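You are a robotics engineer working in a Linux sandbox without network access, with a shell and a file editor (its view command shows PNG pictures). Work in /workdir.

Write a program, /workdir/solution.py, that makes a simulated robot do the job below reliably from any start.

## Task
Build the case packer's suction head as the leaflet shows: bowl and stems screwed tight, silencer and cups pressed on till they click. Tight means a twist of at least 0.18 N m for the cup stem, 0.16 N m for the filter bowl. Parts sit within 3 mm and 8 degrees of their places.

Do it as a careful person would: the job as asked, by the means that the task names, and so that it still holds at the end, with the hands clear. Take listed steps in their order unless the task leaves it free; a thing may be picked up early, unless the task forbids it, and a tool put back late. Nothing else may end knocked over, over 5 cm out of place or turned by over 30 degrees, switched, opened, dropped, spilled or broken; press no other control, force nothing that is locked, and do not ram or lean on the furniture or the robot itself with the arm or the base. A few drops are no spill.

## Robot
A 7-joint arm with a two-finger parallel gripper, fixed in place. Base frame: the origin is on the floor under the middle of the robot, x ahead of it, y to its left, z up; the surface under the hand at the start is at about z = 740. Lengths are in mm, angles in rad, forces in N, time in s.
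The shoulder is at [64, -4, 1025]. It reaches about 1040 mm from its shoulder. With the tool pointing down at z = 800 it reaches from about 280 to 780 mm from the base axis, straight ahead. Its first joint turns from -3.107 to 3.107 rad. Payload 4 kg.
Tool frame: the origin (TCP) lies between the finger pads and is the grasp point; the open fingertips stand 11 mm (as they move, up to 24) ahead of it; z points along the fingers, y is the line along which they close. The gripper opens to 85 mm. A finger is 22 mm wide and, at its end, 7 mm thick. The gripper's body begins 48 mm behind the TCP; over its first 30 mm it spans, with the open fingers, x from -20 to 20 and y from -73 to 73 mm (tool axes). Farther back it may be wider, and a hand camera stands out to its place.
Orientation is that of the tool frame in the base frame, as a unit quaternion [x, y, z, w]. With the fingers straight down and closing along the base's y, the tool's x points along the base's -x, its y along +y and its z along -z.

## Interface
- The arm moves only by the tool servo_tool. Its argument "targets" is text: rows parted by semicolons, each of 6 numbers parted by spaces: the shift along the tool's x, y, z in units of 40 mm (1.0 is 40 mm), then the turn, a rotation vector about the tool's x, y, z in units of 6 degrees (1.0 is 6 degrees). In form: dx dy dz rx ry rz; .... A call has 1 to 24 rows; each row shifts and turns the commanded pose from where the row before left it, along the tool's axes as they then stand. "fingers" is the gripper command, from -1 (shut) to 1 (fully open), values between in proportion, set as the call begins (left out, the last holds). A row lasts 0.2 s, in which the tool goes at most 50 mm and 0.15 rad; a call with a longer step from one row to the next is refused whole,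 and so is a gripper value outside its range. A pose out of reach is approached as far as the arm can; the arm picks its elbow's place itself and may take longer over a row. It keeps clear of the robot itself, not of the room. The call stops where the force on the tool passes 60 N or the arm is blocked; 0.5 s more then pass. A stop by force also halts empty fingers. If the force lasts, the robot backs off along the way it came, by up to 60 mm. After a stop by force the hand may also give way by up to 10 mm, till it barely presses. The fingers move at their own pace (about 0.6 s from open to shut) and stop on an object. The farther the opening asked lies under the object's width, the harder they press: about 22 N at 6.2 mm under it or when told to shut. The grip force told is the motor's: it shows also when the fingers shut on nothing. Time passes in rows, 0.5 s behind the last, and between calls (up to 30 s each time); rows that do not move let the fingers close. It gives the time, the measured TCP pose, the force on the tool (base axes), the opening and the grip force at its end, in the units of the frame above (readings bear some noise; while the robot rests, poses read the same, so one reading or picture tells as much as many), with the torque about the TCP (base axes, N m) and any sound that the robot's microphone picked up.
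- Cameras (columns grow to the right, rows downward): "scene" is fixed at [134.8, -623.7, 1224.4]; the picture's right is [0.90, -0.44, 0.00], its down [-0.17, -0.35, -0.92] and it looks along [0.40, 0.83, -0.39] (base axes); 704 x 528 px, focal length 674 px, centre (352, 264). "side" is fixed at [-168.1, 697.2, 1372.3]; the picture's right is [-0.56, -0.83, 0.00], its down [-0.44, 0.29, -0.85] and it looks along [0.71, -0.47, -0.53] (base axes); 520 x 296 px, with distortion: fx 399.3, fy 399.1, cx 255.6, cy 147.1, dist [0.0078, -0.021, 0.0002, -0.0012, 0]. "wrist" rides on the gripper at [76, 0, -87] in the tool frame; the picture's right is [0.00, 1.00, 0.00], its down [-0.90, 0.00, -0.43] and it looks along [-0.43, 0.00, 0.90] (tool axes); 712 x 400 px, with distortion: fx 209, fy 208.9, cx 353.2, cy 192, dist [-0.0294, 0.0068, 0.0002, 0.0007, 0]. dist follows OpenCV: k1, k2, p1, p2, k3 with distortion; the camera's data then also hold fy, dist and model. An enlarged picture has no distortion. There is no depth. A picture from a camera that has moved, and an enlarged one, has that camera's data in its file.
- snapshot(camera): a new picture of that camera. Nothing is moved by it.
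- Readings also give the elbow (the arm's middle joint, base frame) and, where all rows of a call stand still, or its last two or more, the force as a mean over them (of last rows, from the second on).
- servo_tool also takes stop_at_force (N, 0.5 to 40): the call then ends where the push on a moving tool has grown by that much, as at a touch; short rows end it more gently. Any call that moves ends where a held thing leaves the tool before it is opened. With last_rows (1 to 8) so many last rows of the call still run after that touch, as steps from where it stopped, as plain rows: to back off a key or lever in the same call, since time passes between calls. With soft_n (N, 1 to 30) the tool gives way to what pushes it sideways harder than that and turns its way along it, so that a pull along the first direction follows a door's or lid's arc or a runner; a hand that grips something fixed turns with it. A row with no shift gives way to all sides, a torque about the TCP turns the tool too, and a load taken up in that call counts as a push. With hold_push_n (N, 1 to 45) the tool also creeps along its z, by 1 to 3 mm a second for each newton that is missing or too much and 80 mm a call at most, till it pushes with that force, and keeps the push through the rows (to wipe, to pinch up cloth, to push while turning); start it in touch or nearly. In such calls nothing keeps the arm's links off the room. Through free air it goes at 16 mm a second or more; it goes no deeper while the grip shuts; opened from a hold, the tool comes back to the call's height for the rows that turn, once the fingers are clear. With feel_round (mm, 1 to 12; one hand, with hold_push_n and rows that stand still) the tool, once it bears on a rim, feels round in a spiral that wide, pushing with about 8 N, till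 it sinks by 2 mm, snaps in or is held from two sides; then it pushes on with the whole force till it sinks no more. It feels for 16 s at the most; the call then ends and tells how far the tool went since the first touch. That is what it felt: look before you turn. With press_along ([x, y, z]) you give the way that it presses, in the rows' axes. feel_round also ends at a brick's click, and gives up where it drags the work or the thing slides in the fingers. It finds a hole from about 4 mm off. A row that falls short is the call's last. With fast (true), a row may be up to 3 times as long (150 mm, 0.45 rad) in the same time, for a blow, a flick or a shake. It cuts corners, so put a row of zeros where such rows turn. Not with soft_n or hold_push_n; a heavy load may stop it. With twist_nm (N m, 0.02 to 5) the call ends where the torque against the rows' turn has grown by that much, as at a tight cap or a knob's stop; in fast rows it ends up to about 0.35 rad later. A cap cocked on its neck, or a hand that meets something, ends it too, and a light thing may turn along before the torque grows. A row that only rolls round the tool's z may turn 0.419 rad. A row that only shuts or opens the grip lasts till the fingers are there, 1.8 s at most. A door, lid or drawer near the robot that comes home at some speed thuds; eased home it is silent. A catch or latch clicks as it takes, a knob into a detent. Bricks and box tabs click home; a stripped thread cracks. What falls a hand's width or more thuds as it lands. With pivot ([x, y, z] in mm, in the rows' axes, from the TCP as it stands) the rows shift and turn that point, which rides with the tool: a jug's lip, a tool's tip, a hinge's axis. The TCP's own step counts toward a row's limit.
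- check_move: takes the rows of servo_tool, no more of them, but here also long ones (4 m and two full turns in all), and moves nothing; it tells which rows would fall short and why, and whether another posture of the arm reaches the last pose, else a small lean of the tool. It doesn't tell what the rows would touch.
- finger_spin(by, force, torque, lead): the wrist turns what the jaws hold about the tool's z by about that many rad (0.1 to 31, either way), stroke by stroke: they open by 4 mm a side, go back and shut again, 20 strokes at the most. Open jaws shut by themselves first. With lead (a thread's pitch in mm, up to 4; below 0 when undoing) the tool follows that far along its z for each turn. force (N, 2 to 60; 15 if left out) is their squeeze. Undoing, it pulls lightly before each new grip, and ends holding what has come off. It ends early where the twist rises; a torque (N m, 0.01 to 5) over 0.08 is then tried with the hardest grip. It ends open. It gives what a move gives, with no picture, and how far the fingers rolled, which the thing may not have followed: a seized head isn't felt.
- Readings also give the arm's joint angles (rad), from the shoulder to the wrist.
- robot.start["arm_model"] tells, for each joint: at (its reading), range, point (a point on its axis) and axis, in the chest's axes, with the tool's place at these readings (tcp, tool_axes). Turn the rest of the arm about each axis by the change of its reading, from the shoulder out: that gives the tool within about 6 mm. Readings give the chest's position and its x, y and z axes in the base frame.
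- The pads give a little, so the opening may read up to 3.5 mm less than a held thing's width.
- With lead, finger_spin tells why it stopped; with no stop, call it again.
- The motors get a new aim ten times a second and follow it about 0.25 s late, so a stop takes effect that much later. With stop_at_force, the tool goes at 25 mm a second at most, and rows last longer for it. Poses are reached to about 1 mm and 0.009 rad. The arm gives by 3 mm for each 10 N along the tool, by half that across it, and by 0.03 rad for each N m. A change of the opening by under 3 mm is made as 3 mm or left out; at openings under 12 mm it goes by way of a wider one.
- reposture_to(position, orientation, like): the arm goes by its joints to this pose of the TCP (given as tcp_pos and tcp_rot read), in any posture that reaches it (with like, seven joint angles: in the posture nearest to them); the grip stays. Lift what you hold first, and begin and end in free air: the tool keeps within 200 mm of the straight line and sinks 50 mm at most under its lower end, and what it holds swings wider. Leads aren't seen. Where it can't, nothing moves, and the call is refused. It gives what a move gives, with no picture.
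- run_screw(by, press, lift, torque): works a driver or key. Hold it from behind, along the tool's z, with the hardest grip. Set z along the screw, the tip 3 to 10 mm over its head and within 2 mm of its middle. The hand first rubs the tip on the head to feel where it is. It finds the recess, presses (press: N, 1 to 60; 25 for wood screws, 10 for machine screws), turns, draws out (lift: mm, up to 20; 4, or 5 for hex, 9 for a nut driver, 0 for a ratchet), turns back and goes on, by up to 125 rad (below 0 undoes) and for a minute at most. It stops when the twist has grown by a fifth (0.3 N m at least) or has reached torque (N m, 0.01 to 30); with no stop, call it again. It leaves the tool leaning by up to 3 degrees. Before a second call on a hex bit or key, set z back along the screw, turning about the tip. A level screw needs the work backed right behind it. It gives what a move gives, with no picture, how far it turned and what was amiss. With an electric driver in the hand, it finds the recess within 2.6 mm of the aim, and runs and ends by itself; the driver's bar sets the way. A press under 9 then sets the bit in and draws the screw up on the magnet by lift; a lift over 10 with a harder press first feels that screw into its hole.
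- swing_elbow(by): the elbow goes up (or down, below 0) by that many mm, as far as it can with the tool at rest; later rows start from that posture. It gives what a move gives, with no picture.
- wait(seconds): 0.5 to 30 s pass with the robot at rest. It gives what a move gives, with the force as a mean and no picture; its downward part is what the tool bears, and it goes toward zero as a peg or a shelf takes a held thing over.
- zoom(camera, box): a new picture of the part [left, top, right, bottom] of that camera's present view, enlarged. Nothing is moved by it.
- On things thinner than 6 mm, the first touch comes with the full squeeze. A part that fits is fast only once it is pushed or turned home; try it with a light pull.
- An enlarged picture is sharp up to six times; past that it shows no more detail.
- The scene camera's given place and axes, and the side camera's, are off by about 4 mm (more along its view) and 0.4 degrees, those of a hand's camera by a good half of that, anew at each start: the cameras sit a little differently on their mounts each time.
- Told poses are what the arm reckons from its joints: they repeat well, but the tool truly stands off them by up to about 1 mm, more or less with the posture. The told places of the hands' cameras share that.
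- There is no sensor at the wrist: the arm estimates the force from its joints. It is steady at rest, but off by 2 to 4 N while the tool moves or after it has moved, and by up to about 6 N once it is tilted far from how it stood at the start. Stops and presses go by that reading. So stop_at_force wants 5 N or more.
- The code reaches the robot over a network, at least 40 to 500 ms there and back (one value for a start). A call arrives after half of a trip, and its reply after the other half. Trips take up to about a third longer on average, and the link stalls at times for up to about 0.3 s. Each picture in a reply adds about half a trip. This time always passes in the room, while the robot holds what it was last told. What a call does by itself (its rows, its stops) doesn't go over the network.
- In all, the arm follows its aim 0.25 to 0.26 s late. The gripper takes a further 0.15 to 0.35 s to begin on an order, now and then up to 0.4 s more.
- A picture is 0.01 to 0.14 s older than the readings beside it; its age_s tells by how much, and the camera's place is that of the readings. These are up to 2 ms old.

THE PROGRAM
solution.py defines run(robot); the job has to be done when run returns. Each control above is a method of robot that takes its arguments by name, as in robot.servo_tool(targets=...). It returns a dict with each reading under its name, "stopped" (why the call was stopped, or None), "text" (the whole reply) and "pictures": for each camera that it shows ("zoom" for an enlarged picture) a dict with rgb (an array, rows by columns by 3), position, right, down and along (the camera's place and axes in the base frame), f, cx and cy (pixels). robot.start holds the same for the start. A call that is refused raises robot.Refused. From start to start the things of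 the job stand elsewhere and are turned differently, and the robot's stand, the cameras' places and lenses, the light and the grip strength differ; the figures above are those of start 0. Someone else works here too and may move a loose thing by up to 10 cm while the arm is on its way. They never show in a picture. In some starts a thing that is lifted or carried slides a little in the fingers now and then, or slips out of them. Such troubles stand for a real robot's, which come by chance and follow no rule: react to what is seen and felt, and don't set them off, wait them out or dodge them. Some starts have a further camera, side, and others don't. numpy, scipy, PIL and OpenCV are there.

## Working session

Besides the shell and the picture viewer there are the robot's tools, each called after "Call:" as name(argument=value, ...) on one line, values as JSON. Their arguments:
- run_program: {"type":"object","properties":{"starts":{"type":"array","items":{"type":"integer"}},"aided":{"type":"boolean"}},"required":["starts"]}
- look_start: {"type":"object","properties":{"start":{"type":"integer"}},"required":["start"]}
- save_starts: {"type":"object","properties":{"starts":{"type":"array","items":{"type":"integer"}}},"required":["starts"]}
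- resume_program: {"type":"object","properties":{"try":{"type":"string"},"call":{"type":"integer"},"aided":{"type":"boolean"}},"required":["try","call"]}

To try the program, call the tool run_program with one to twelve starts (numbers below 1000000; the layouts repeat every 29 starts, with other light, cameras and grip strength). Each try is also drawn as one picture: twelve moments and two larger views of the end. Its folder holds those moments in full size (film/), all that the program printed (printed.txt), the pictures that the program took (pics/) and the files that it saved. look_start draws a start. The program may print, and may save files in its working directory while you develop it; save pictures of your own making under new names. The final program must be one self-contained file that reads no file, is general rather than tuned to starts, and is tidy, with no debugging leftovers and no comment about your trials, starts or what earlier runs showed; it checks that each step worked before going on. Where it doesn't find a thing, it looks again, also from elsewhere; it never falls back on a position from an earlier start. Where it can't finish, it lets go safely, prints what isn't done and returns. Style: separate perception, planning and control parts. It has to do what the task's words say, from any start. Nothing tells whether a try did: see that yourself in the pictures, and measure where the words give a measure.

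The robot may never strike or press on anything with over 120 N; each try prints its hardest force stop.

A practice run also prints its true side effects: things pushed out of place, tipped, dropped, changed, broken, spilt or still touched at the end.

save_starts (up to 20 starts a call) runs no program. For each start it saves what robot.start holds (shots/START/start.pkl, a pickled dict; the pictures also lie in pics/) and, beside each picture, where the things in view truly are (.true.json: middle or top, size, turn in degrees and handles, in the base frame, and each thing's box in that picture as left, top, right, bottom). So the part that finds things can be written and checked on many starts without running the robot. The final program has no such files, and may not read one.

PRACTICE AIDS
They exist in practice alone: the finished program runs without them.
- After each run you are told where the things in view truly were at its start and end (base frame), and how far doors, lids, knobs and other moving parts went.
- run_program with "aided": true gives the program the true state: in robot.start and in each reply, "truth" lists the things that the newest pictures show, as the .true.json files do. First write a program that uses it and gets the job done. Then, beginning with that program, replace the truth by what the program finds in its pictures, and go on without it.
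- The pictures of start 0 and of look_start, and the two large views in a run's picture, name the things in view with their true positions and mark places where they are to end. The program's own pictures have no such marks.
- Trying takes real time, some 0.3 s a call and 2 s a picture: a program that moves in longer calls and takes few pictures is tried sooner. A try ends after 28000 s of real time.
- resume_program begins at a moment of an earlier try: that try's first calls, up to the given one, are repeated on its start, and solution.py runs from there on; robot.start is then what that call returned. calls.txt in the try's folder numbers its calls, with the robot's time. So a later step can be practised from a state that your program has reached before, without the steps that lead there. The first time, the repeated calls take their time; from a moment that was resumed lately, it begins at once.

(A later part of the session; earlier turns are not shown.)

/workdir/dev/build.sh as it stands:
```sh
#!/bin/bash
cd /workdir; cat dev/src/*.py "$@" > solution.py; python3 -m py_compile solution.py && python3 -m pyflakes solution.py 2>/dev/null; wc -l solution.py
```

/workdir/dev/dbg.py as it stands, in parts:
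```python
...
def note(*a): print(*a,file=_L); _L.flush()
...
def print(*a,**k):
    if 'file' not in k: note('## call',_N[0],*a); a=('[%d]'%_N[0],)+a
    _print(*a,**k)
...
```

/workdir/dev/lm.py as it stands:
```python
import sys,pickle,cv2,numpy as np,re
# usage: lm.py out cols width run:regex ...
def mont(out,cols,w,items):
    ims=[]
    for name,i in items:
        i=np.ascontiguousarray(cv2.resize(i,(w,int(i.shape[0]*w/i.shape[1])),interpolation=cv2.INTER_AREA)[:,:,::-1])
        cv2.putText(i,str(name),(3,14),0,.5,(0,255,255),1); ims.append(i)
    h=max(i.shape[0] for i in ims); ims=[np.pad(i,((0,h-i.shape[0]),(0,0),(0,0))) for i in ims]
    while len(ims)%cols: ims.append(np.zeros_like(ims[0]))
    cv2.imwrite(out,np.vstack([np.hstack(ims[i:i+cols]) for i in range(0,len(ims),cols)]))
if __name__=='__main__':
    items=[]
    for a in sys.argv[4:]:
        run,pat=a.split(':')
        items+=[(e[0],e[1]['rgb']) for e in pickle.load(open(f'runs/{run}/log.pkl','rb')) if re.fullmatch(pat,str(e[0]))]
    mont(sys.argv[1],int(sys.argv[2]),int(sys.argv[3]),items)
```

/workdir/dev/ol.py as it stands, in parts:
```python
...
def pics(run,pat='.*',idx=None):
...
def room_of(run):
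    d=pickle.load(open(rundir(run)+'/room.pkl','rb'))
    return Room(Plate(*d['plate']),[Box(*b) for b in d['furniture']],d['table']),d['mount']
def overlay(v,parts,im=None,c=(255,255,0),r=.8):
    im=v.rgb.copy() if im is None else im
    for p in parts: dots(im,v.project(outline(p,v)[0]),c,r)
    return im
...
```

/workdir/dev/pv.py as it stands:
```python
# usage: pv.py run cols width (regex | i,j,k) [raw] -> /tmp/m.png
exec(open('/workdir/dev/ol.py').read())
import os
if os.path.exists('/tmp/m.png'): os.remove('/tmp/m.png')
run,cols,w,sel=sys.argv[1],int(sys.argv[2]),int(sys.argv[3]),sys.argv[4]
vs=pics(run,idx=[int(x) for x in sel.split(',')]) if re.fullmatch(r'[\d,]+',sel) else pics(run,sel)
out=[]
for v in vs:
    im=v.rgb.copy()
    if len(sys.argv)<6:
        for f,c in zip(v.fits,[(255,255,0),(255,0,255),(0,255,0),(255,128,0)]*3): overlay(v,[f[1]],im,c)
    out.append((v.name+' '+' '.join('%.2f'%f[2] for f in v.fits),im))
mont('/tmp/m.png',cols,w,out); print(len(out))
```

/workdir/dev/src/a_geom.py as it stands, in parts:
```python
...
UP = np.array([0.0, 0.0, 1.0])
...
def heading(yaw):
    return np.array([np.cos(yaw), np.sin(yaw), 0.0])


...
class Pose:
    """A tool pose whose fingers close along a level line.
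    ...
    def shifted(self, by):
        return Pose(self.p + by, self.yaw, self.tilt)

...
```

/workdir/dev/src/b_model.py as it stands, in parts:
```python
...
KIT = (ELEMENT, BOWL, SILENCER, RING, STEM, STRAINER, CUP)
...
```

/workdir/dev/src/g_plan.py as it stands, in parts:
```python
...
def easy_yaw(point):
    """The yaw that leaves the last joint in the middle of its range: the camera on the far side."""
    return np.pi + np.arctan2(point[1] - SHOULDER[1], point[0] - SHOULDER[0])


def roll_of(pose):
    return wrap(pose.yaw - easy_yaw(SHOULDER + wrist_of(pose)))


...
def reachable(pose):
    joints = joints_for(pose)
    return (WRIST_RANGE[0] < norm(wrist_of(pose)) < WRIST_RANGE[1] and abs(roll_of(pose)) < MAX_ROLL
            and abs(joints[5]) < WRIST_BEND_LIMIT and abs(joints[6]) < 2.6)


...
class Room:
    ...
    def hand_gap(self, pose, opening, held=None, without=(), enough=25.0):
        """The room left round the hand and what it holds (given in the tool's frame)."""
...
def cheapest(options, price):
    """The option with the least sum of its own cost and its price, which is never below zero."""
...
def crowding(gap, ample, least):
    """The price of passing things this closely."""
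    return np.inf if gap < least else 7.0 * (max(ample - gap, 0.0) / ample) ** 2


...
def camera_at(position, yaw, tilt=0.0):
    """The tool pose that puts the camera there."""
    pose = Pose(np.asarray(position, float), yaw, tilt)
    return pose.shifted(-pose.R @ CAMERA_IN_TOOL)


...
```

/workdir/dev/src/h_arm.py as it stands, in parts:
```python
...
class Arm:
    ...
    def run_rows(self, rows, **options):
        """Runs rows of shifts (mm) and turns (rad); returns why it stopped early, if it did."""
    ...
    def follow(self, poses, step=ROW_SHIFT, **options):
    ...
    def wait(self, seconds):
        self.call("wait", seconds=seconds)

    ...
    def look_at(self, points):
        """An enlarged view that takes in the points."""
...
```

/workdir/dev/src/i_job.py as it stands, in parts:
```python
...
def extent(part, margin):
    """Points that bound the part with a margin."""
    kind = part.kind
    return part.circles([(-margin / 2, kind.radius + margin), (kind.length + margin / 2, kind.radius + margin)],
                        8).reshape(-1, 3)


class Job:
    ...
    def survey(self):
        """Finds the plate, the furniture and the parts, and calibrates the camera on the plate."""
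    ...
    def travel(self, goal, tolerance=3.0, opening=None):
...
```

```bash
cd /workdir && cat > dev/lg.sh <<'E'
#!/bin/bash
# lg.sh run from to  (call numbers)
awk -v a=$2 -v b=$3 '/^[0-9]+ /{n=$1} n>=a&&n<=b' /workdir/runs/$1*/log.txt | sed -E 's/ \| q: \[[^]]*\]//; s/np.float64//g; s/array//g; s/<<module>//; s/<_run_code//; s/travel<travel/travel/; s/ \| T: \[[^]]*\]//' | cut -c1-${4:-200}
E
chmod +x dev/lg.sh; dev/lg.sh 014_start0 33 125
```

```text
33 servo travel<fetch {'fingers': -0.07, 'n': 14} 55.5 | [415.4, 194.7, 815.4] | F: [-1.1, -0.4, 0.5] | w: 39.5 | g: 0.1
34 zoom look_at<inspect<fetch pic 16 
   fit filter element 2 at [414.77 196.12 758.  ] d_tool [-0.43 -1.17  0.  ] turn 0.0 match 0.93 seen 1.00
35 servo go<take<fetch {'n': 1} 56.8 | [415.1, 196.3, 814.9] | F: [-0.9, -0.9, 0.2] | w: 39.5 | g: 0.1
36 servo feel_to<take<fetch {'stop_at_force': 8.0, 'n': 7} 58.8 | [414.7, 196.3, 784.3] | F: [-0.4, 0.3, 0.8] | w: 39.5 | g: 0.1
37 servo grip<take<fetch {'fingers': -1.0, 'n': 1} 60.0 | [414.6, 196.3, 784.3] | F: [-0.6, 0.3, 1.2] | w: 23.5 | g: 21.9
38 servo take<fetch {'n': 1} 60.9 | [414.8, 196.6, 819.2] | F: [0.0, 0.1, -1.1] | w: 23.5 | g: 21.7
39 zoom look_at<take<fetch pic 17 
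   fit filter element 4 at [414.31 197.26 793.18] d_tool [ 0.01 -0.81 -0.28] turn 1.4 match 0.93 seen 0.77
40 servo travel<align {'n': 8} 63.6 | [594.4, 228.8, 891.7] | F: [-1.1, 0.6, -1.1] | w: 23.5 | g: 21.7
41 zoom look_at<align pic 18 
   fit filter element 4 at [593.82 229.32 865.6 ] d_tool [-0.3   0.11  0.08] turn 0.1 match 0.89 seen 0.77
   adjust_plate (([593.7 , 201.36]), (89.87), '', (0.71)) (0.1s)
   site_offset [-0.21  0.04  0.  ] (0.1s)
42 servo go<insert {'n': 1} 65.0 | [594.9, 229.1, 857.1] | F: [-0.7, 0.1, -1.1] | w: 23.5 | g: 21.9
43 servo go<insert {'n': 1} 65.8 | [595.0, 228.6, 854.6] | F: [1.2, -0.6, -0.9] | w: 23.5 | g: 22.0
44 servo go<insert {'n': 1} 66.6 | [595.3, 229.3, 856.2] | F: [-0.5, 0.5, -0.6] | w: 23.5 | g: 22.0
45 servo go<insert {'n': 1} 67.5 | [594.4, 229.3, 857.3] | F: [-0.5, 0.7, 0.1] | w: 23.5 | g: 21.5
46 servo feel_to<insert {'stop_at_force': 6.0, 'n': 18} 72.0 | [594.9, 229.1, 832.4] | F: [-0.9, -0.8, 0.5] | w: 23.5 | g: 21.3 | stopped in row 18: the force on the tool changed by as much as was ask
   insert foot 0.3 (6.9s)
47 servo grip<release<confirm {'fingers': -0.23, 'n': 1} 73.2 | [595.0, 229.1, 832.4] | F: [-0.7, -0.9, -0.1] | w: 32.8 | g: 0.0
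48 servo confirm {'n': 2} 74.3 | [594.4, 229.0, 866.0] | F: [-1.3, -0.4, -1.3] | w: 32.8 | g: 0.0
49 zoom look_at<confirm pic 19 
   fit filter element 3 at [594.   229.63 805.07] d_tool [ 0.14 -0.27  0.93] turn 0.0 match 0.75 seen 1.00
   work_through DONE filter element (28.0, 0.0) t=74 real=82 (24.4s)
   choose bowl [584. 471. 765.] up roll 0 tilt 0 lean 0 end 0 slack 16 (0.0s)
50 servo travel<fetch {'fingers': 0.51, 'n': 7} 76.7 | [583.8, 473.0, 826.0] | F: [-0.3, -0.2, 0.7] | w: 64.8 | g: 0.2
51 zoom look_at<inspect<fetch pic 20 
   fit filter bowl 2 at [583.81 467.66 765.  ] d_tool [-2.65  2.6  -0.01] turn 0.0 match 0.62 seen 1.00
   fit filter bowl 2 at [583.43 466.69 765.  ] d_tool [-0.93  0.46 -0.  ] turn 0.0 match 0.37 seen 1.00
52 servo go<take<fetch {'n': 1} 78.1 | [584.0, 466.5, 823.1] | F: [-0.4, 0.4, 0.0] | w: 64.8 | g: 0.0
53 servo go<take<fetch {'n': 1} 78.9 | [583.3, 467.5, 825.5] | F: [0.2, 0.1, -0.9] | w: 64.8 | g: 0.0
54 servo go<take<fetch {'n': 1} 79.7 | [584.3, 467.0, 827.2] | F: [0.1, -0.1, 0.5] | w: 64.8 | g: 0.0
55 servo go<take<fetch {'n': 1} 80.6 | [583.5, 468.2, 825.3] | F: [1.1, 0.1, -0.1] | w: 64.8 | g: 0.0
56 servo feel_to<take<fetch {'stop_at_force': 8.0, 'n': 10} 83.3 | [584.1, 467.5, 776.2] | F: [-0.5, 0.8, -0.2] | w: 64.8 | g: 0.0
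57 servo grip<take<fetch {'fingers': -1.0, 'n': 1} 85.3 | [584.2, 467.4, 776.2] | F: [-0.7, 0.7, -0.5] | w: 44.0 | g: 22.2
58 servo take<fetch {'n': 1} 86.2 | [583.6, 467.1, 809.4] | F: [-0.6, 0.6, -1.5] | w: 44.0 | g: 21.2
59 zoom look_at<take<fetch pic 21 
   fit filter bowl 4 at [581.57 466.31 798.05] d_tool [-1.9  -0.77  0.15] turn 9.0 match 0.60 seen 0.59
60 servo travel<set_down<fetch {'n': 7} 89.1 | [340.9, 399.3, 798.9] | F: [0.3, 1.2, -0.5] | w: 44.0 | g: 21.7
61 servo set_down<fetch {'stop_at_force': 8.0, 'n': 2} 90.5 | [340.2, 398.3, 780.9] | F: [-0.5, -0.4, 1.0] | w: 44.0 | g: 21.8
62 servo feel_to<set_down<fetch {'stop_at_force': 6.0, 'n': 8} 92.4 | [340.1, 398.5, 779.4] | F: [-1.5, 0.1, 1.0] | w: 44.0 | g: 21.7 | stopped in row 6: the force on the tool changed by as much as wa
63 servo grip<release<let_go<set_down<fetch {'fingers': 0.41, 'n': 1} 93.6 | [340.1, 398.5, 779.4] | F: [-1.1, 0.5, 0.3] | w: 60.0 | g: 0.0
64 servo let_go<set_down<fetch {'n': 2} 94.7 | [344.4, 403.6, 827.1] | F: [0.3, -0.5, -0.5] | w: 60.0 | g: 0.1
   choose bowl [337. 396. 765.] up roll 0 tilt 0 lean 0 end 0 slack 16 (0.1s)
65 servo travel<fetch {'fingers': 0.51, 'n': 4} 96.2 | [337.2, 396.5, 823.5] | F: [-0.2, -0.9, 0.1] | w: 64.0 | g: 0.0
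66 zoom look_at<inspect<fetch pic 22 
   fit filter bowl 2 at [336.49 392.69 765.  ] d_tool [-3.06  1.13 -0.01] turn 0.0 match 0.60 seen 1.00
   fit filter bowl 2 at [336.23 391.64 765.  ] d_tool [-1.01  0.39 -0.  ] turn 0.0 match 0.37 seen 1.00
67 servo go<take<fetch {'n': 1} 97.6 | [336.8, 392.6, 823.9] | F: [0.6, 1.8, -0.1] | w: 64.0 | g: 0.1
68 servo feel_to<take<fetch {'stop_at_force': 8.0, 'n': 10} 100.3 | [336.5, 392.1, 775.6] | F: [-0.3, 0.0, 0.9] | w: 64.0 | g: 0.1
69 servo grip<take<fetch {'fingers': -1.0, 'n': 1} 102.2 | [336.6, 392.2, 775.9] | F: [-0.1, 0.2, 0.9] | w: 44.0 | g: 22.0
70 servo take<fetch {'n': 1} 103.1 | [337.1, 393.3, 811.0] | F: [0.8, 1.3, -1.0] | w: 44.0 | g: 21.9
71 zoom look_at<take<fetch pic 23 
   fit filter bowl 4 at [336.88 393.34 803.85] d_tool [-0.43 -0.21 -3.75] turn 6.7 match 0.72 seen 0.56
72 servo travel<set_down<fetch {'n': 3} 105.6 | [338.3, 395.7, 793.8] | F: [-0.5, 0.0, -0.5] | w: 44.0 | g: 21.9
73 servo set_down<fetch {'stop_at_force': 8.0, 'n': 2} 106.9 | [338.6, 395.4, 778.2] | F: [-0.6, 0.0, 2.7] | w: 44.0 | g: 22.0
74 servo feel_to<set_down<fetch {'stop_at_force': 6.0, 'n': 9} 108.5 | [338.5, 395.5, 778.1] | F: [-0.5, 0.0, -0.6] | w: 44.0 | g: 21.9 | stopped in row 5: the force on the tool changed by as much as 
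75 servo grip<release<let_go<set_down<fetch {'fingers': 0.41, 'n': 1} 109.7 | [338.6, 395.6, 778.0] | F: [-0.6, -0.1, -0.5] | w: 60.5 | g: 0.0
76 servo let_go<set_down<fetch {'n': 3} 111.0 | [341.2, 400.7, 828.9] | F: [-0.3, 0.3, -1.7] | w: 60.5 | g: 0.0
   choose bowl [338. 395. 765.] up roll 0 tilt 0 lean 0 end 0 slack 16 (0.1s)
77 servo travel<fetch {'fingers': 0.51, 'n': 3} 112.3 | [339.0, 395.4, 824.8] | F: [0.0, -0.8, 0.7] | w: 64.5 | g: 0.1
78 zoom look_at<inspect<fetch pic 24 
   fit filter bowl 2 at [333.24 391.34 765.  ] d_tool [-5.52 -1.72  0.03] turn 0.0 match 0.65 seen 1.00
   fit filter bowl 2 at [332.71 390.48 765.  ] d_tool [-1.01  0.06  0.01] turn 0.0 match 0.34 seen 1.00
79 servo go<take<fetch {'n': 1} 113.6 | [332.9, 391.2, 824.5] | F: [-0.1, 0.5, -0.3] | w: 64.5 | g: 0.1
80 servo go<take<fetch {'n': 1} 114.4 | [332.9, 391.3, 824.6] | F: [0.6, 1.1, 0.2] | w: 64.5 | g: 0.1
81 servo feel_to<take<fetch {'stop_at_force': 8.0, 'n': 10} 117.1 | [332.9, 390.4, 775.4] | F: [0.0, 1.1, 0.6] | w: 64.5 | g: 0.1
82 servo go<take<fetch {'n': 1} 118.0 | [333.5, 391.9, 776.0] | F: [-1.5, -0.1, -0.2] | w: 64.5 | g: 0.0
83 servo grip<take<fetch {'fingers': -1.0, 'n': 1} 120.0 | [333.5, 392.1, 776.2] | F: [0.3, 0.0, -1.1] | w: 44.0 | g: 22.3
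84 servo take<fetch {'n': 1} 121.0 | [333.1, 391.8, 811.0] | F: [-0.3, -0.2, -1.3] | w: 44.0 | g: 21.4
85 zoom look_at<take<fetch pic 25 
   fit filter bowl 4 at [332.05 390.92 803.9 ] d_tool [-0.51 -0.35 -4.09] turn 6.2 match 0.69 seen 0.55
86 servo travel<set_down<fetch {'n': 2} 123.0 | [339.5, 396.6, 794.0] | F: [-0.5, 0.6, -0.9] | w: 44.0 | g: 21.8
87 servo set_down<fetch {'stop_at_force': 8.0, 'n': 2} 124.3 | [339.5, 396.5, 778.3] | F: [-1.2, -0.9, 4.3] | w: 44.0 | g: 21.6
88 servo feel_to<set_down<fetch {'stop_at_force': 6.0, 'n': 9} 125.9 | [339.6, 396.7, 778.2] | F: [-0.2, 0.1, 0.5] | w: 44.0 | g: 22.0 | stopped in row 5: the force on the tool changed by as much as w
89 servo grip<release<let_go<set_down<fetch {'fingers': 0.41, 'n': 1} 127.1 | [339.7, 396.8, 778.2] | F: [-0.3, -0.2, 0.0] | w: 60.0 | g: 0.1
90 servo let_go<set_down<fetch {'n': 3} 128.4 | [342.1, 401.2, 829.6] | F: [-0.3, 1.0, -0.8] | w: 60.0 | g: 0.0
   choose bowl [338. 395. 765.] up roll 0 tilt 0 lean 0 end 0 slack 16 (0.2s)
91 servo travel<fetch {'fingers': 0.51, 'n': 2} 130.1 | [337.7, 395.0, 823.4] | F: [-0.6, 0.3, -0.3] | w: 64.0 | g: 0.1
92 zoom look_at<inspect<fetch pic 26 
   fit filter bowl 2 at [334.79 392.38 765.  ] d_tool [-4.29 -1.1  -0.01] turn 0.0 match 0.62 seen 1.00
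   fit filter bowl 2 at [334.5  391.31 765.  ] d_tool [-1.04  0.38 -0.  ] turn 0.0 match 0.39 seen 1.00
93 servo go<take<fetch {'n': 1} 131.4 | [335.0, 392.0, 823.1] | F: [-0.6, 0.7, 0.1] | w: 64.0 | g: 0.2
94 servo feel_to<take<fetch {'stop_at_force': 8.0, 'n': 10} 134.0 | [335.3, 392.0, 776.1] | F: [-0.3, 0.1, 0.1] | w: 64.0 | g: 0.0
95 servo grip<take<fetch {'fingers': -1.0, 'n': 1} 136.2 | [335.3, 392.1, 776.2] | F: [-0.1, 0.2, 0.4] | w: 43.5 | g: 21.9
96 servo take<fetch {'n': 1} 137.1 | [334.9, 392.8, 811.2] | F: [-0.5, -0.1, -1.8] | w: 43.5 | g: 22.1
97 zoom look_at<take<fetch pic 27 
   fit filter bowl 4 at [335.56 394.3  805.27] d_tool [ 1.66 -0.32 -5.27] turn 0.7 match 0.73 seen 0.56
98 servo travel<align {'n': 12} 140.7 | [592.5, 227.5, 919.1] | F: [-0.9, 0.9, -0.6] | w: 43.5 | g: 21.6
99 zoom look_at<align pic 28 
   fit filter bowl 4 at [592.83 228.26 912.32] d_tool [-0.99 -0.24  0.84] turn 0.9 match 0.77 seen 0.55
   adjust_plate (([593.56, 201.08]), (89.37), '', (0.64)) (0.2s)
   site_offset [-0.1  -0.25  0.  ] (0.2s)
100 servo go<insert {'n': 2} 142.5 | [593.5, 228.5, 859.3] | F: [-0.5, 0.4, -0.4] | w: 43.5 | g: 21.4
101 servo go<insert {'n': 1} 143.3 | [593.7, 228.7, 859.7] | F: [-0.3, -1.0, -0.8] | w: 43.5 | g: 21.4
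102 servo go<insert {'n': 1} 144.2 | [593.5, 228.3, 860.2] | F: [-0.9, 0.4, -1.4] | w: 43.5 | g: 22.0
103 servo go<insert {'n': 1} 145.1 | [593.3, 228.2, 859.7] | F: [-0.5, 0.5, -1.7] | w: 43.5 | g: 21.9
104 servo feel_to<insert {'stop_at_force': 6.0, 'n': 23} 150.3 | [593.8, 228.8, 830.8] | F: [0.6, -0.3, 0.0] | w: 43.5 | g: 21.3 | stopped in row 23: the force on the tool changed by as much as was as
105 servo press<insert {'hold_push_n': 8.0, 'feel_round': 3.0, 'n': 5} 167.6 | [593.6, 228.7, 830.3] | F: [0.7, -2.0, 4.5] | w: 43.5 | g: 22.0 | the tool went since the first touch: [-0.2, 0.0, -0.5]
106 servo feel_to<insert {'stop_at_force': 6.0, 'n': 4} 168.9 | [593.6, 228.8, 830.3] | F: [0.5, 0.9, 0.5] | w: 43.5 | g: 21.5 | stopped in row 3: the force on the tool changed by as much as was asked
107 servo insert {'n': 5} 170.6 | [598.0, 229.9, 875.5] | F: [0.1, -0.7, 11.2] | w: 43.2 | g: 22.3
## call 107 filter bowl: the filter bowl did not go on
108 servo travel<set_down<recover {'n': 12} 174.7 | [506.5, -85.3, 790.7] | F: [-1.0, 1.4, -0.8] | w: 43.2 | g: 21.5
109 servo go<travel<set_down {'n': 1} 175.5 | [513.3, -80.6, 793.7] | F: [-1.3, -0.4, -0.2] | w: 43.2 | g: 21.8
110 servo set_down<recover {'stop_at_force': 8.0, 'n': 2} 177.1 | [512.7, -82.7, 780.8] | F: [-0.9, -0.8, 1.5] | w: 43.2 | g: 21.8 | stopped in row 2: the force on the tool changed by as much as was a
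111 servo feel_to<set_down<recover {'stop_at_force': 6.0, 'n': 12} 178.8 | [513.3, -82.1, 780.5] | F: [-0.6, -0.1, 0.2] | w: 43.2 | g: 22.4 | stopped in row 5: the force on the tool changed by as much
112 servo grip<release<let_go<set_down<recover {'fingers': 0.41, 'n': 1} 180.1 | [513.2, -82.2, 780.5] | F: [-0.9, -0.2, -0.5] | w: 59.5 | g: 0.1
113 servo let_go<set_down<recover {'n': 2} 181.1 | [512.6, -82.2, 830.5] | F: [-0.2, -0.5, -1.3] | w: 59.5 | g: 0.1
   choose bowl [514. -82. 765.] up roll 0 tilt 0 lean 0 end 0 slack 16 (0.4s)
114 servo travel<fetch {'fingers': 0.51, 'n': 2} 182.8 | [513.9, -81.9, 823.4] | F: [-0.2, 0.2, 0.0] | w: 63.5 | g: 0.1
115 zoom look_at<inspect<fetch pic 29 
   fit filter bowl 2 at [515.74 -82.08 765.  ] d_tool [1.83 0.12 0.01] turn 0.0 match 0.78 seen 1.00
   fit filter bowl 2 at [514.84 -82.22 765.  ] d_tool [-0.86  0.3  -0.  ] turn 0.0 match 0.36 seen 1.00
116 servo go<take<fetch {'n': 1} 184.2 | [516.2, -81.8, 823.4] | F: [-1.5, -0.8, -0.1] | w: 63.5 | g: 0.0
117 servo feel_to<take<fetch {'stop_at_force': 8.0, 'n': 10} 186.9 | [515.5, -81.8, 775.1] | F: [-0.8, 0.5, 0.0] | w: 63.5 | g: 0.0
118 servo go<take<fetch {'n': 1} 187.7 | [515.6, -82.0, 775.9] | F: [-0.8, -0.6, -0.9] | w: 63.5 | g: 0.0
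119 servo grip<take<fetch {'fingers': -1.0, 'n': 1} 189.7 | [516.1, -81.9, 776.1] | F: [-0.3, 0.1, -0.8] | w: 43.2 | g: 21.7
120 servo take<fetch {'n': 1} 190.5 | [516.2, -82.3, 811.5] | F: [-0.2, -0.6, -1.7] | w: 43.2 | g: 21.5
121 zoom look_at<take<fetch pic 30 
   fit filter bowl 4 at [517.35 -82.47 805.16] d_tool [ 1.58 -0.03 -4.76] turn 0.2 match 0.61 seen 0.56
122 servo travel<align {'n': 12} 194.0 | [592.4, 229.1, 919.4] | F: [-0.1, 0.2, -0.8] | w: 43.2 | g: 21.5
123 zoom look_at<align pic 31 
   fit filter bowl 4 at [591.98 229.44 912.11] d_tool [-1.46 -0.45  0.95] turn 5.4 match 0.70 seen 0.55
## call 123 filter bowl: the filter bowl has slid in the fingers
124 servo travel<set_down<recover {'n': 11} 199.0 | [513.5, -82.4, 794.8] | F: [-0.5, 0.4, -0.5] | w: 43.2 | g: 21.8
125 servo set_down<recover {'stop_at_force': 8.0, 'n': 2} 200.3 | [514.2, -80.9, 777.8] | F: [-1.2, -0.5, 0.1] | w: 43.2 | g: 21.7
```

```bash
cd /workdir && python3 dev/pv.py 014_start0 3 640 20,21,23,28,29,31 && cp /tmp/m.png /tmp/m1.png && python3 dev/pv.py 014_start0 3 640 20,21,23,28,29,31 raw && python3 -c "
import cv2,numpy as np
cv2.imwrite('/tmp/m.png',np.vstack([cv2.imread('/tmp/m1.png'),cv2.imread('/tmp/m.png')]))"
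```

```text
6
6
```

View /tmp/m.png

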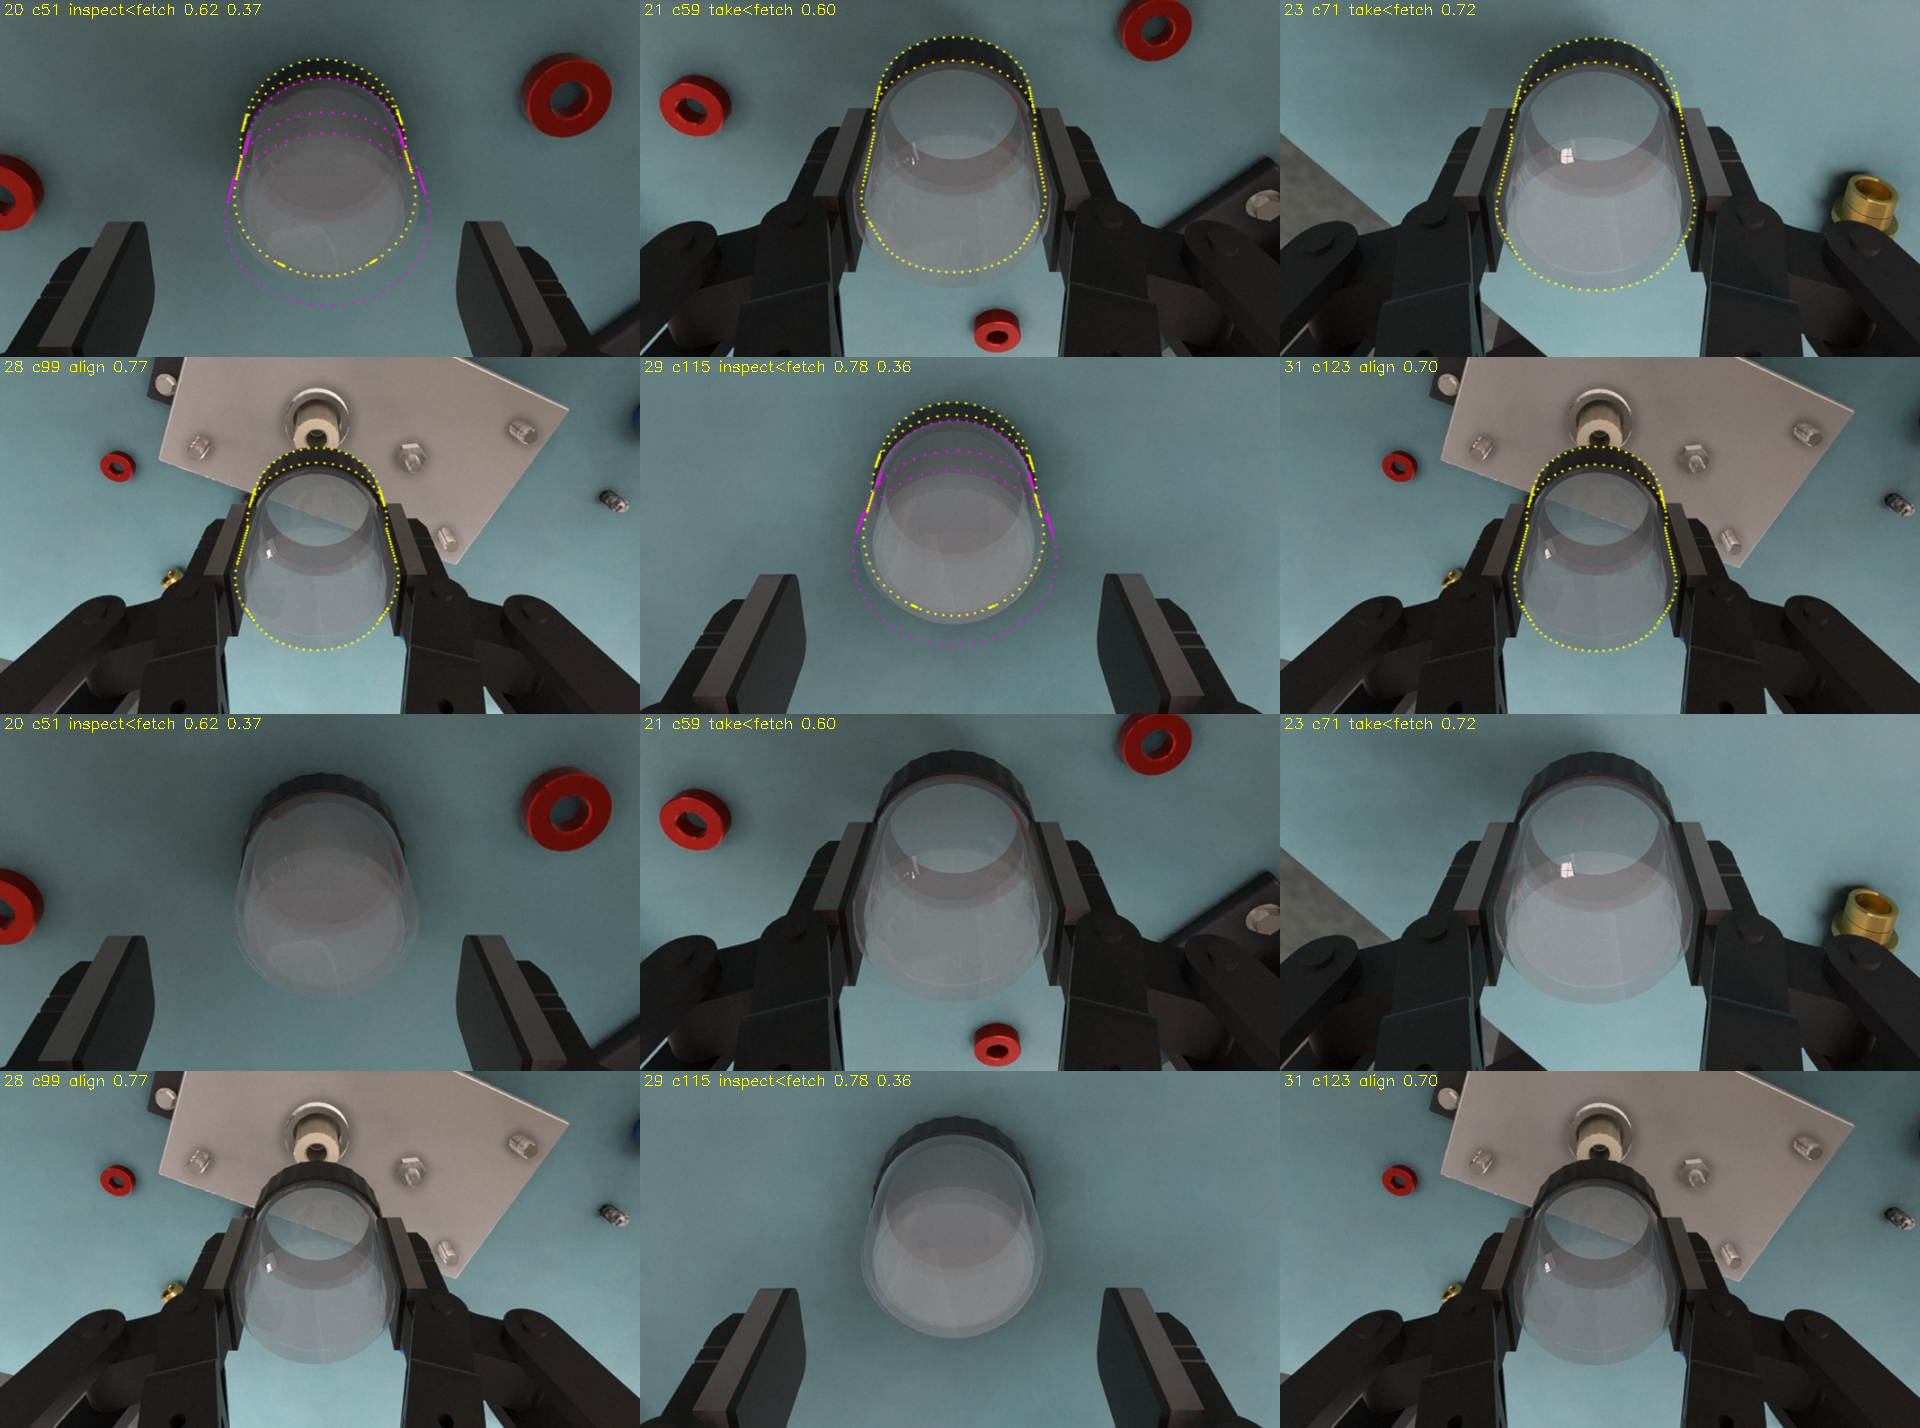

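```bash
cd /workdir && cat > dev/x1.py <<'E'

def experiment(job):
    job.survey(); arm=job.arm; room=job.room
    for kind in KIT:
        opts=[]
        for part in room.loose:
            if part.kind is not kind: continue
            for tilt in np.radians([48,40,32]):
                yaws=[part.yaw+np.pi/2,part.yaw-np.pi/2] if part.lies else easy_yaw(part.middle)+np.radians(np.arange(-90,91,15))
                for yaw in yaws:
                    for dz in (35,50,65):
                        pose=Pose(part.middle+dz*UP+12*heading(yaw),yaw,0 if part.lies else tilt)
                        if part.lies: pose=camera_at(part.middle+(100+dz)*UP,yaw,0)
                        if reachable(pose): opts.append((dz/15-tilt*6+.1*abs(roll_of(pose)),(pose,part)))
        best=cheapest(opts,lambda o:crowding(room.hand_gap(o[0],85),8,5))[0]
        if not best: print('none',kind.name); continue
        pose,part=best
        job.travel(pose,5,85)
        arm.look_at(extent(part,5)); note('PART',kind.name,part.middle,part.axis); _PICS[-1]['fits'].append((kind.name,0,part.middle,part.axis,part.middle,part.axis,0))
        arm.follow([pose.shifted(70*UP)])
    job.travel(Pose(np.array([560.,0,900]),np.pi),2)
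    def t(name,rows,n=5,**o):
        out=[]
        for i in range(n):
            s=1 if i%2==0 else -1
            p,R=arm.pose.p,arm.R
            rr=[np.array(r,float)*s for r in rows]
            arm.run_rows(rr,**o); e=(arm.pose.p-p)@R-sum(rr)[:3]
            out.append(e)
        p=arm.pose.p; arm.wait(1); print(name,np.round(out,1).tolist(),'wait',arm.pose.p-p)
    Z=[0]*6
    t('zero',[Z]); t('0.3',[[.3,0,0,0,0,0]]); t('1',[[1,0,0,0,0,0]]); t('2',[[2,0,0,0,0,0]]); t('2+zeros',[[2,0,0,0,0,0],Z,Z,Z]); t('2 slow',[[.4,0,0,0,0,0]]*5)
    t('2 saf',[[2,0,0,0,0,0]],stop_at_force=8); t('20',[[0,0,20,0,0,0]]); t('20 slow',[[0,0,2,0,0,0]]*10); t('20 saf',[[0,0,2,0,0,0]]*10,stop_at_force=8);t('20 saf+0',[[0,0,2,0,0,0]]*10+[Z,Z],stop_at_force=8)
E
dev/build.sh dev/dbg.py dev/x1.py
```

```text
1940 solution.py
```

Call:
run_program(starts=[0,3])

```text
start 0: the program ran to its end; ended at 199 s after 120 calls; force stops 0; side effects: none; picture: runs/015_start0/film.png
truly, at the start (base frame, mm): spacer ring middle [504.0, 530.0, 744.0], turned 94.0 degrees; dust strainer middle [684.0, -193.0, 749.0], turned 37.0 degrees; spacer ring middle [644.0, 424.0, 744.0], turned -30.0 degrees; dust strainer middle [495.0, 246.0, 749.0], turned 87.0 degrees; spacer ring middle [485.0, 349.0, 744.0], turned 152.0 degrees; dust strainer middle [611.0, -22.0, 749.0], turned 66.0 degrees; spacer ring middle [512.0, 106.0, 744.0], turned 154.0 degrees; filter element middle [416.0, 195.0, 758.0], turned 39.0 degrees; cup stem middle [704.0, 335.0, 752.0], turned 56.0 degrees; suction cup middle [375.0, -112.0, 759.0], turned 160.0 degrees; cup stem middle [644.0, 561.0, 752.0], turned 69.0 degrees; suction cup middle [680.0, -5.0, 759.0], turned 104.0 degrees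; cup stem middle [385.0, 266.0, 752.0], turned 145.0 degrees; suction cup middle [454.0, 76.0, 759.0], turned 177.0 degrees; cup stem middle [407.0, 518.0, 752.0], turned 166.0 degrees; suction cup middle [739.0, -75.0, 759.0], turned -21.0 degrees
truly, at the end (base frame, mm): spacer ring middle [504.0, 530.0, 744.0], turned 94.0 degrees; dust strainer middle [684.0, -193.0, 749.0], turned 37.0 degrees; spacer ring middle [644.0, 424.0, 744.0], turned -30.0 degrees; dust strainer middle [495.0, 246.0, 749.0], turned 87.0 degrees; spacer ring middle [485.0, 349.0, 744.0], turned 152.0 degrees; dust strainer middle [611.0, -22.0, 749.0], turned 66.0 degrees; spacer ring middle [512.0, 106.0, 744.0], turned 154.0 degrees; dust strainer middle [687.0, 149.0, 749.0], turned -135.0 degrees; filter element middle [416.0, 195.0, 758.0], turned 39.0 degrees; cup stem middle [704.0, 335.0, 752.0], turned 56.0 degrees; suction cup middle [375.0, -112.0, 759.0], turned 160.0 degrees; cup stem middle [644.0, 561.0, 752.0], turned 69.0 degrees; suction cup middle [680.0, -5.0, 759.0], turned 104.0 degrees; cup stem middle [385.0, 266.0, 752.0], turned 145.0 degrees; suction cup middle [454.0, 76.0, 759.0], turned 177.0 degrees; cup stem middle [407.0, 518.0, 752.0], turned 166.0 degrees
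[60] zero [[-0.3, 0.4, -0.0], [0.0, 0.0, 0.1], [0.0, 0.0, 0.0], [0.0, 0.0, 0.0], [0.0, 0.0, 0.0]] wait [0. 0. 0.]
[66] 0.3 [[-0.3, 0.1, -0.0], [0.3, -0.1, 0.0], [-0.3, 0.1, -0.0], [0.3, -0.1, 0.0], [-0.3, 0.0, 0.0]] wait [0. 0. 0.]
[72] 1 [[0.1, -0.4, 0.3], [0.6, 0.2, -0.5], [-0.2, 0.6, 0.5], [-0.1, -0.8, -0.1], [0.1, 0.8, -0.1]] wait [-0.1  0.1  0. ]
[78] 2 [[-0.5, -0.8, 0.1], [0.4, 0.7, 0.0], [-0.4, -0.4, 0.1], [0.3, 0.4, -0.1], [-0.3, -0.5, -0.0]] wait [-0.1  0.   0.1]
[84] 2+zeros [[0.4, 0.1, 0.1], [0.2, -0.5, 0.0], [0.1, 0.2, 0.1], [-0.2, 0.7, -0.3], [-0.1, -0.4, 0.3]] wait [0.1 0.  0.1]
[90] 2 slow [[0.6, 0.1, -0.1], [-0.4, -0.0, -0.1], [-0.4, -0.4, 0.3], [0.4, 0.5, -0.2], [-0.7, -0.5, 0.4]] wait [0.1 0.  0.1]
[96] 2 saf [[1.0, 0.3, -0.1], [-0.5, 0.1, 0.0], [-0.1, -0.5, -0.3], [0.0, 0.2, 0.5], [-0.4, 0.7, -0.5]] wait [ 0.   0.  -0.1]
[102] 20 [[0.4, -0.6, 0.8], [0.1, 0.1, -1.1], [-0.4, 0.4, 0.6], [0.4, -0.5, -0.2], [-0.2, 0.3, -0.1]] wait [ 0.3  0.1 -0.4]
[108] 20 slow [[-0.2, -0.0, -0.1], [-0.3, 0.0, 0.0], [0.3, 0.3, 0.1], [-0.3, 0.0, -0.7], [0.0, -0.2, 1.1]] wait [ 0.1 -0.1  0.3]
[114] 20 saf [[0.1, -0.3, 0.1], [0.3, 0.2, -1.0], [-0.5, -0.0, 1.0], [0.5, 0.3, -0.8], [-0.3, -0.4, 0.8]] wait [0.1 0.  0.1]
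[120] 20 saf+0 [[0.0, 0.4, -0.3], [0.2, -0.2, 0.1], [0.0, 0.1, 0.0], [-0.2, -0.5, -0.2], [-0.1, 0.7, 0.6]] wait [0.1 0.  0.2]
real 159 s, cpu 13 s

start 3: the program ran to its end; ended at 183 s after 118 calls; force stops 0; side effects: none; picture: runs/015_start3/film.png
truly, at the start (base frame, mm): spacer ring middle [560.0, 184.0, 744.0], turned 118.0 degrees; dust strainer middle [696.0, -231.0, 749.0], turned 4.0 degrees; spacer ring middle [407.0, -47.0, 744.0], turned -175.0 degrees; dust strainer middle [507.0, -512.0, 749.0], turned -95.0 degrees; spacer ring middle [726.0, 228.0, 744.0], turned -32.0 degrees; dust strainer middle [687.0, -63.0, 749.0], turned -37.0 degrees; spacer ring middle [620.0, 9.0, 744.0], turned 120.0 degrees; dust strainer middle [738.0, -261.0, 749.0], turned -4.0 degrees; filter element middle [791.0, 80.0, 758.0], turned 81.0 degrees; cup stem middle [732.0, -78.0, 752.0], turned 2.0 degrees; suction cup middle [499.0, -270.0, 759.0], turned -22.0 degrees; cup stem middle [576.0, 85.0, 752.0], turned 150.0 degrees; suction cup middle [570.0, -412.0, 759.0], turned -32.0 degrees; cup stem middle [476.0, 148.0, 752.0], turned -54.0 degrees; suction cup middle [429.0, -354.0, 759.0], turned 156.0 degrees; cup stem middle [389.0, 91.0, 752.0], turned -83.0 degrees
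truly, at the end (base frame, mm): spacer ring middle [560.0, 184.0, 744.0], turned 118.0 degrees; dust strainer middle [696.0, -231.0, 749.0], turned 4.0 degrees; spacer ring middle [407.0, -47.0, 744.0], turned -175.0 degrees; dust strainer middle [507.0, -512.0, 749.0], turned -95.0 degrees; spacer ring middle [726.0, 228.0, 744.0], turned -32.0 degrees; dust strainer middle [687.0, -63.0, 749.0], turned -37.0 degrees; spacer ring middle [620.0, 9.0, 744.0], turned 120.0 degrees; dust strainer middle [738.0, -261.0, 749.0], turned -4.0 degrees; filter element middle [791.0, 80.0, 758.0], turned 81.0 degrees; cup stem middle [732.0, -78.0, 752.0], turned 2.0 degrees; suction cup middle [499.0, -270.0, 759.0], turned -22.0 degrees; cup stem middle [576.0, 85.0, 752.0], turned 150.0 degrees; suction cup middle [570.0, -412.0, 759.0], turned -32.0 degrees; cup stem middle [476.0, 148.0, 752.0], turned -54.0 degrees; suction cup middle [429.0, -354.0, 759.0], turned 156.0 degrees; cup stem middle [389.0, 91.0, 752.0], turned -83.0 degrees
[32] none filter element
[58] zero [[-0.0, -0.3, 0.1], [0.0, 0.1, -0.1], [0.0, 0.0, 0.0], [0.0, 0.0, 0.0], [0.0, 0.0, 0.0]] wait [0. 0. 0.]
[64] 0.3 [[-0.3, 0.0, 0.0], [0.3, 0.0, 0.0], [-0.3, -0.1, 0.0], [0.3, 0.1, -0.0], [-0.3, -0.1, 0.0]] wait [0. 0. 0.]
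[70] 1 [[-0.0, -0.4, -0.1], [-0.1, 0.4, 0.2], [0.2, -0.2, 0.1], [-0.2, 0.2, -0.1], [-0.1, -0.1, 0.0]] wait [0.  0.  0.1]
[76] 2 [[0.1, 0.3, -0.2], [0.6, -0.7, 0.1], [-1.2, -0.5, -0.0], [0.9, 0.6, 0.2], [0.0, 0.3, -0.4]] wait [-0.1  0.5 -0.1]
[82] 2+zeros [[0.5, 0.4, -0.5], [-0.5, -0.3, 0.3], [-0.9, 0.5, 0.2], [1.2, -0.6, -0.3], [-1.0, 0.7, 0.4]] wait [0.  0.  0.1]
[88] 2 slow [[0.1, -0.8, 0.1], [0.8, 0.3, -0.2], [-0.8, -0.4, 0.1], [1.0, 0.7, -0.2], [-0.9, -0.7, 0.2]] wait [0. 0. 0.]
[94] 2 saf [[-0.1, 0.2, -0.1], [0.3, 0.8, 0.1], [-0.0, -0.5, -0.1], [-0.0, -0.3, 0.0], [0.0, 0.5, 0.5]] wait [0.  0.3 0.4]
[100] 20 [[-0.4, -0.2, 0.7], [0.9, 0.2, -1.2], [-0.5, -0.1, 0.4], [-0.1, 0.3, 0.2], [-0.2, 0.2, -0.0]] wait [0.1 0.1 0.2]
[106] 20 slow [[0.1, -0.2, 0.3], [-0.6, 0.1, -0.5], [0.3, -0.2, 0.3], [0.2, 0.2, 0.3], [0.3, -0.4, 0.1]] wait [0.1 0.  0.3]
[112] 20 saf [[0.0, 0.5, 0.3], [0.4, -0.5, -0.2], [-0.6, 0.3, 0.5], [-0.3, -0.4, -0.7], [0.2, -0.1, 0.2]] wait [0.  0.  0.2]
[118] 20 saf+0 [[-0.3, 0.3, 0.0], [0.2, -0.0, 0.2], [0.4, 0.1, -0.2], [-0.2, 0.0, 0.0], [-0.5, 0.2, 0.4]] wait [0.1 0.  0.1]
real 154 s, cpu 12 s
```

```bash
cd /workdir
python3 dev/pv.py 015_start0 2 900 experiment raw
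```

```text
23
```

View /tmp/m.png

```text
read_image /tmp/m.png failed: ret.returncode=1, ret.stderr=b'convert: the picture is 1800x6060 pixels; each side may be at most 4096\n'
```

```bash
cd /workdir && python3 dev/pv.py 015_start0 2 900 16,17,18,19,20,21,22 raw
```

```text
7
```

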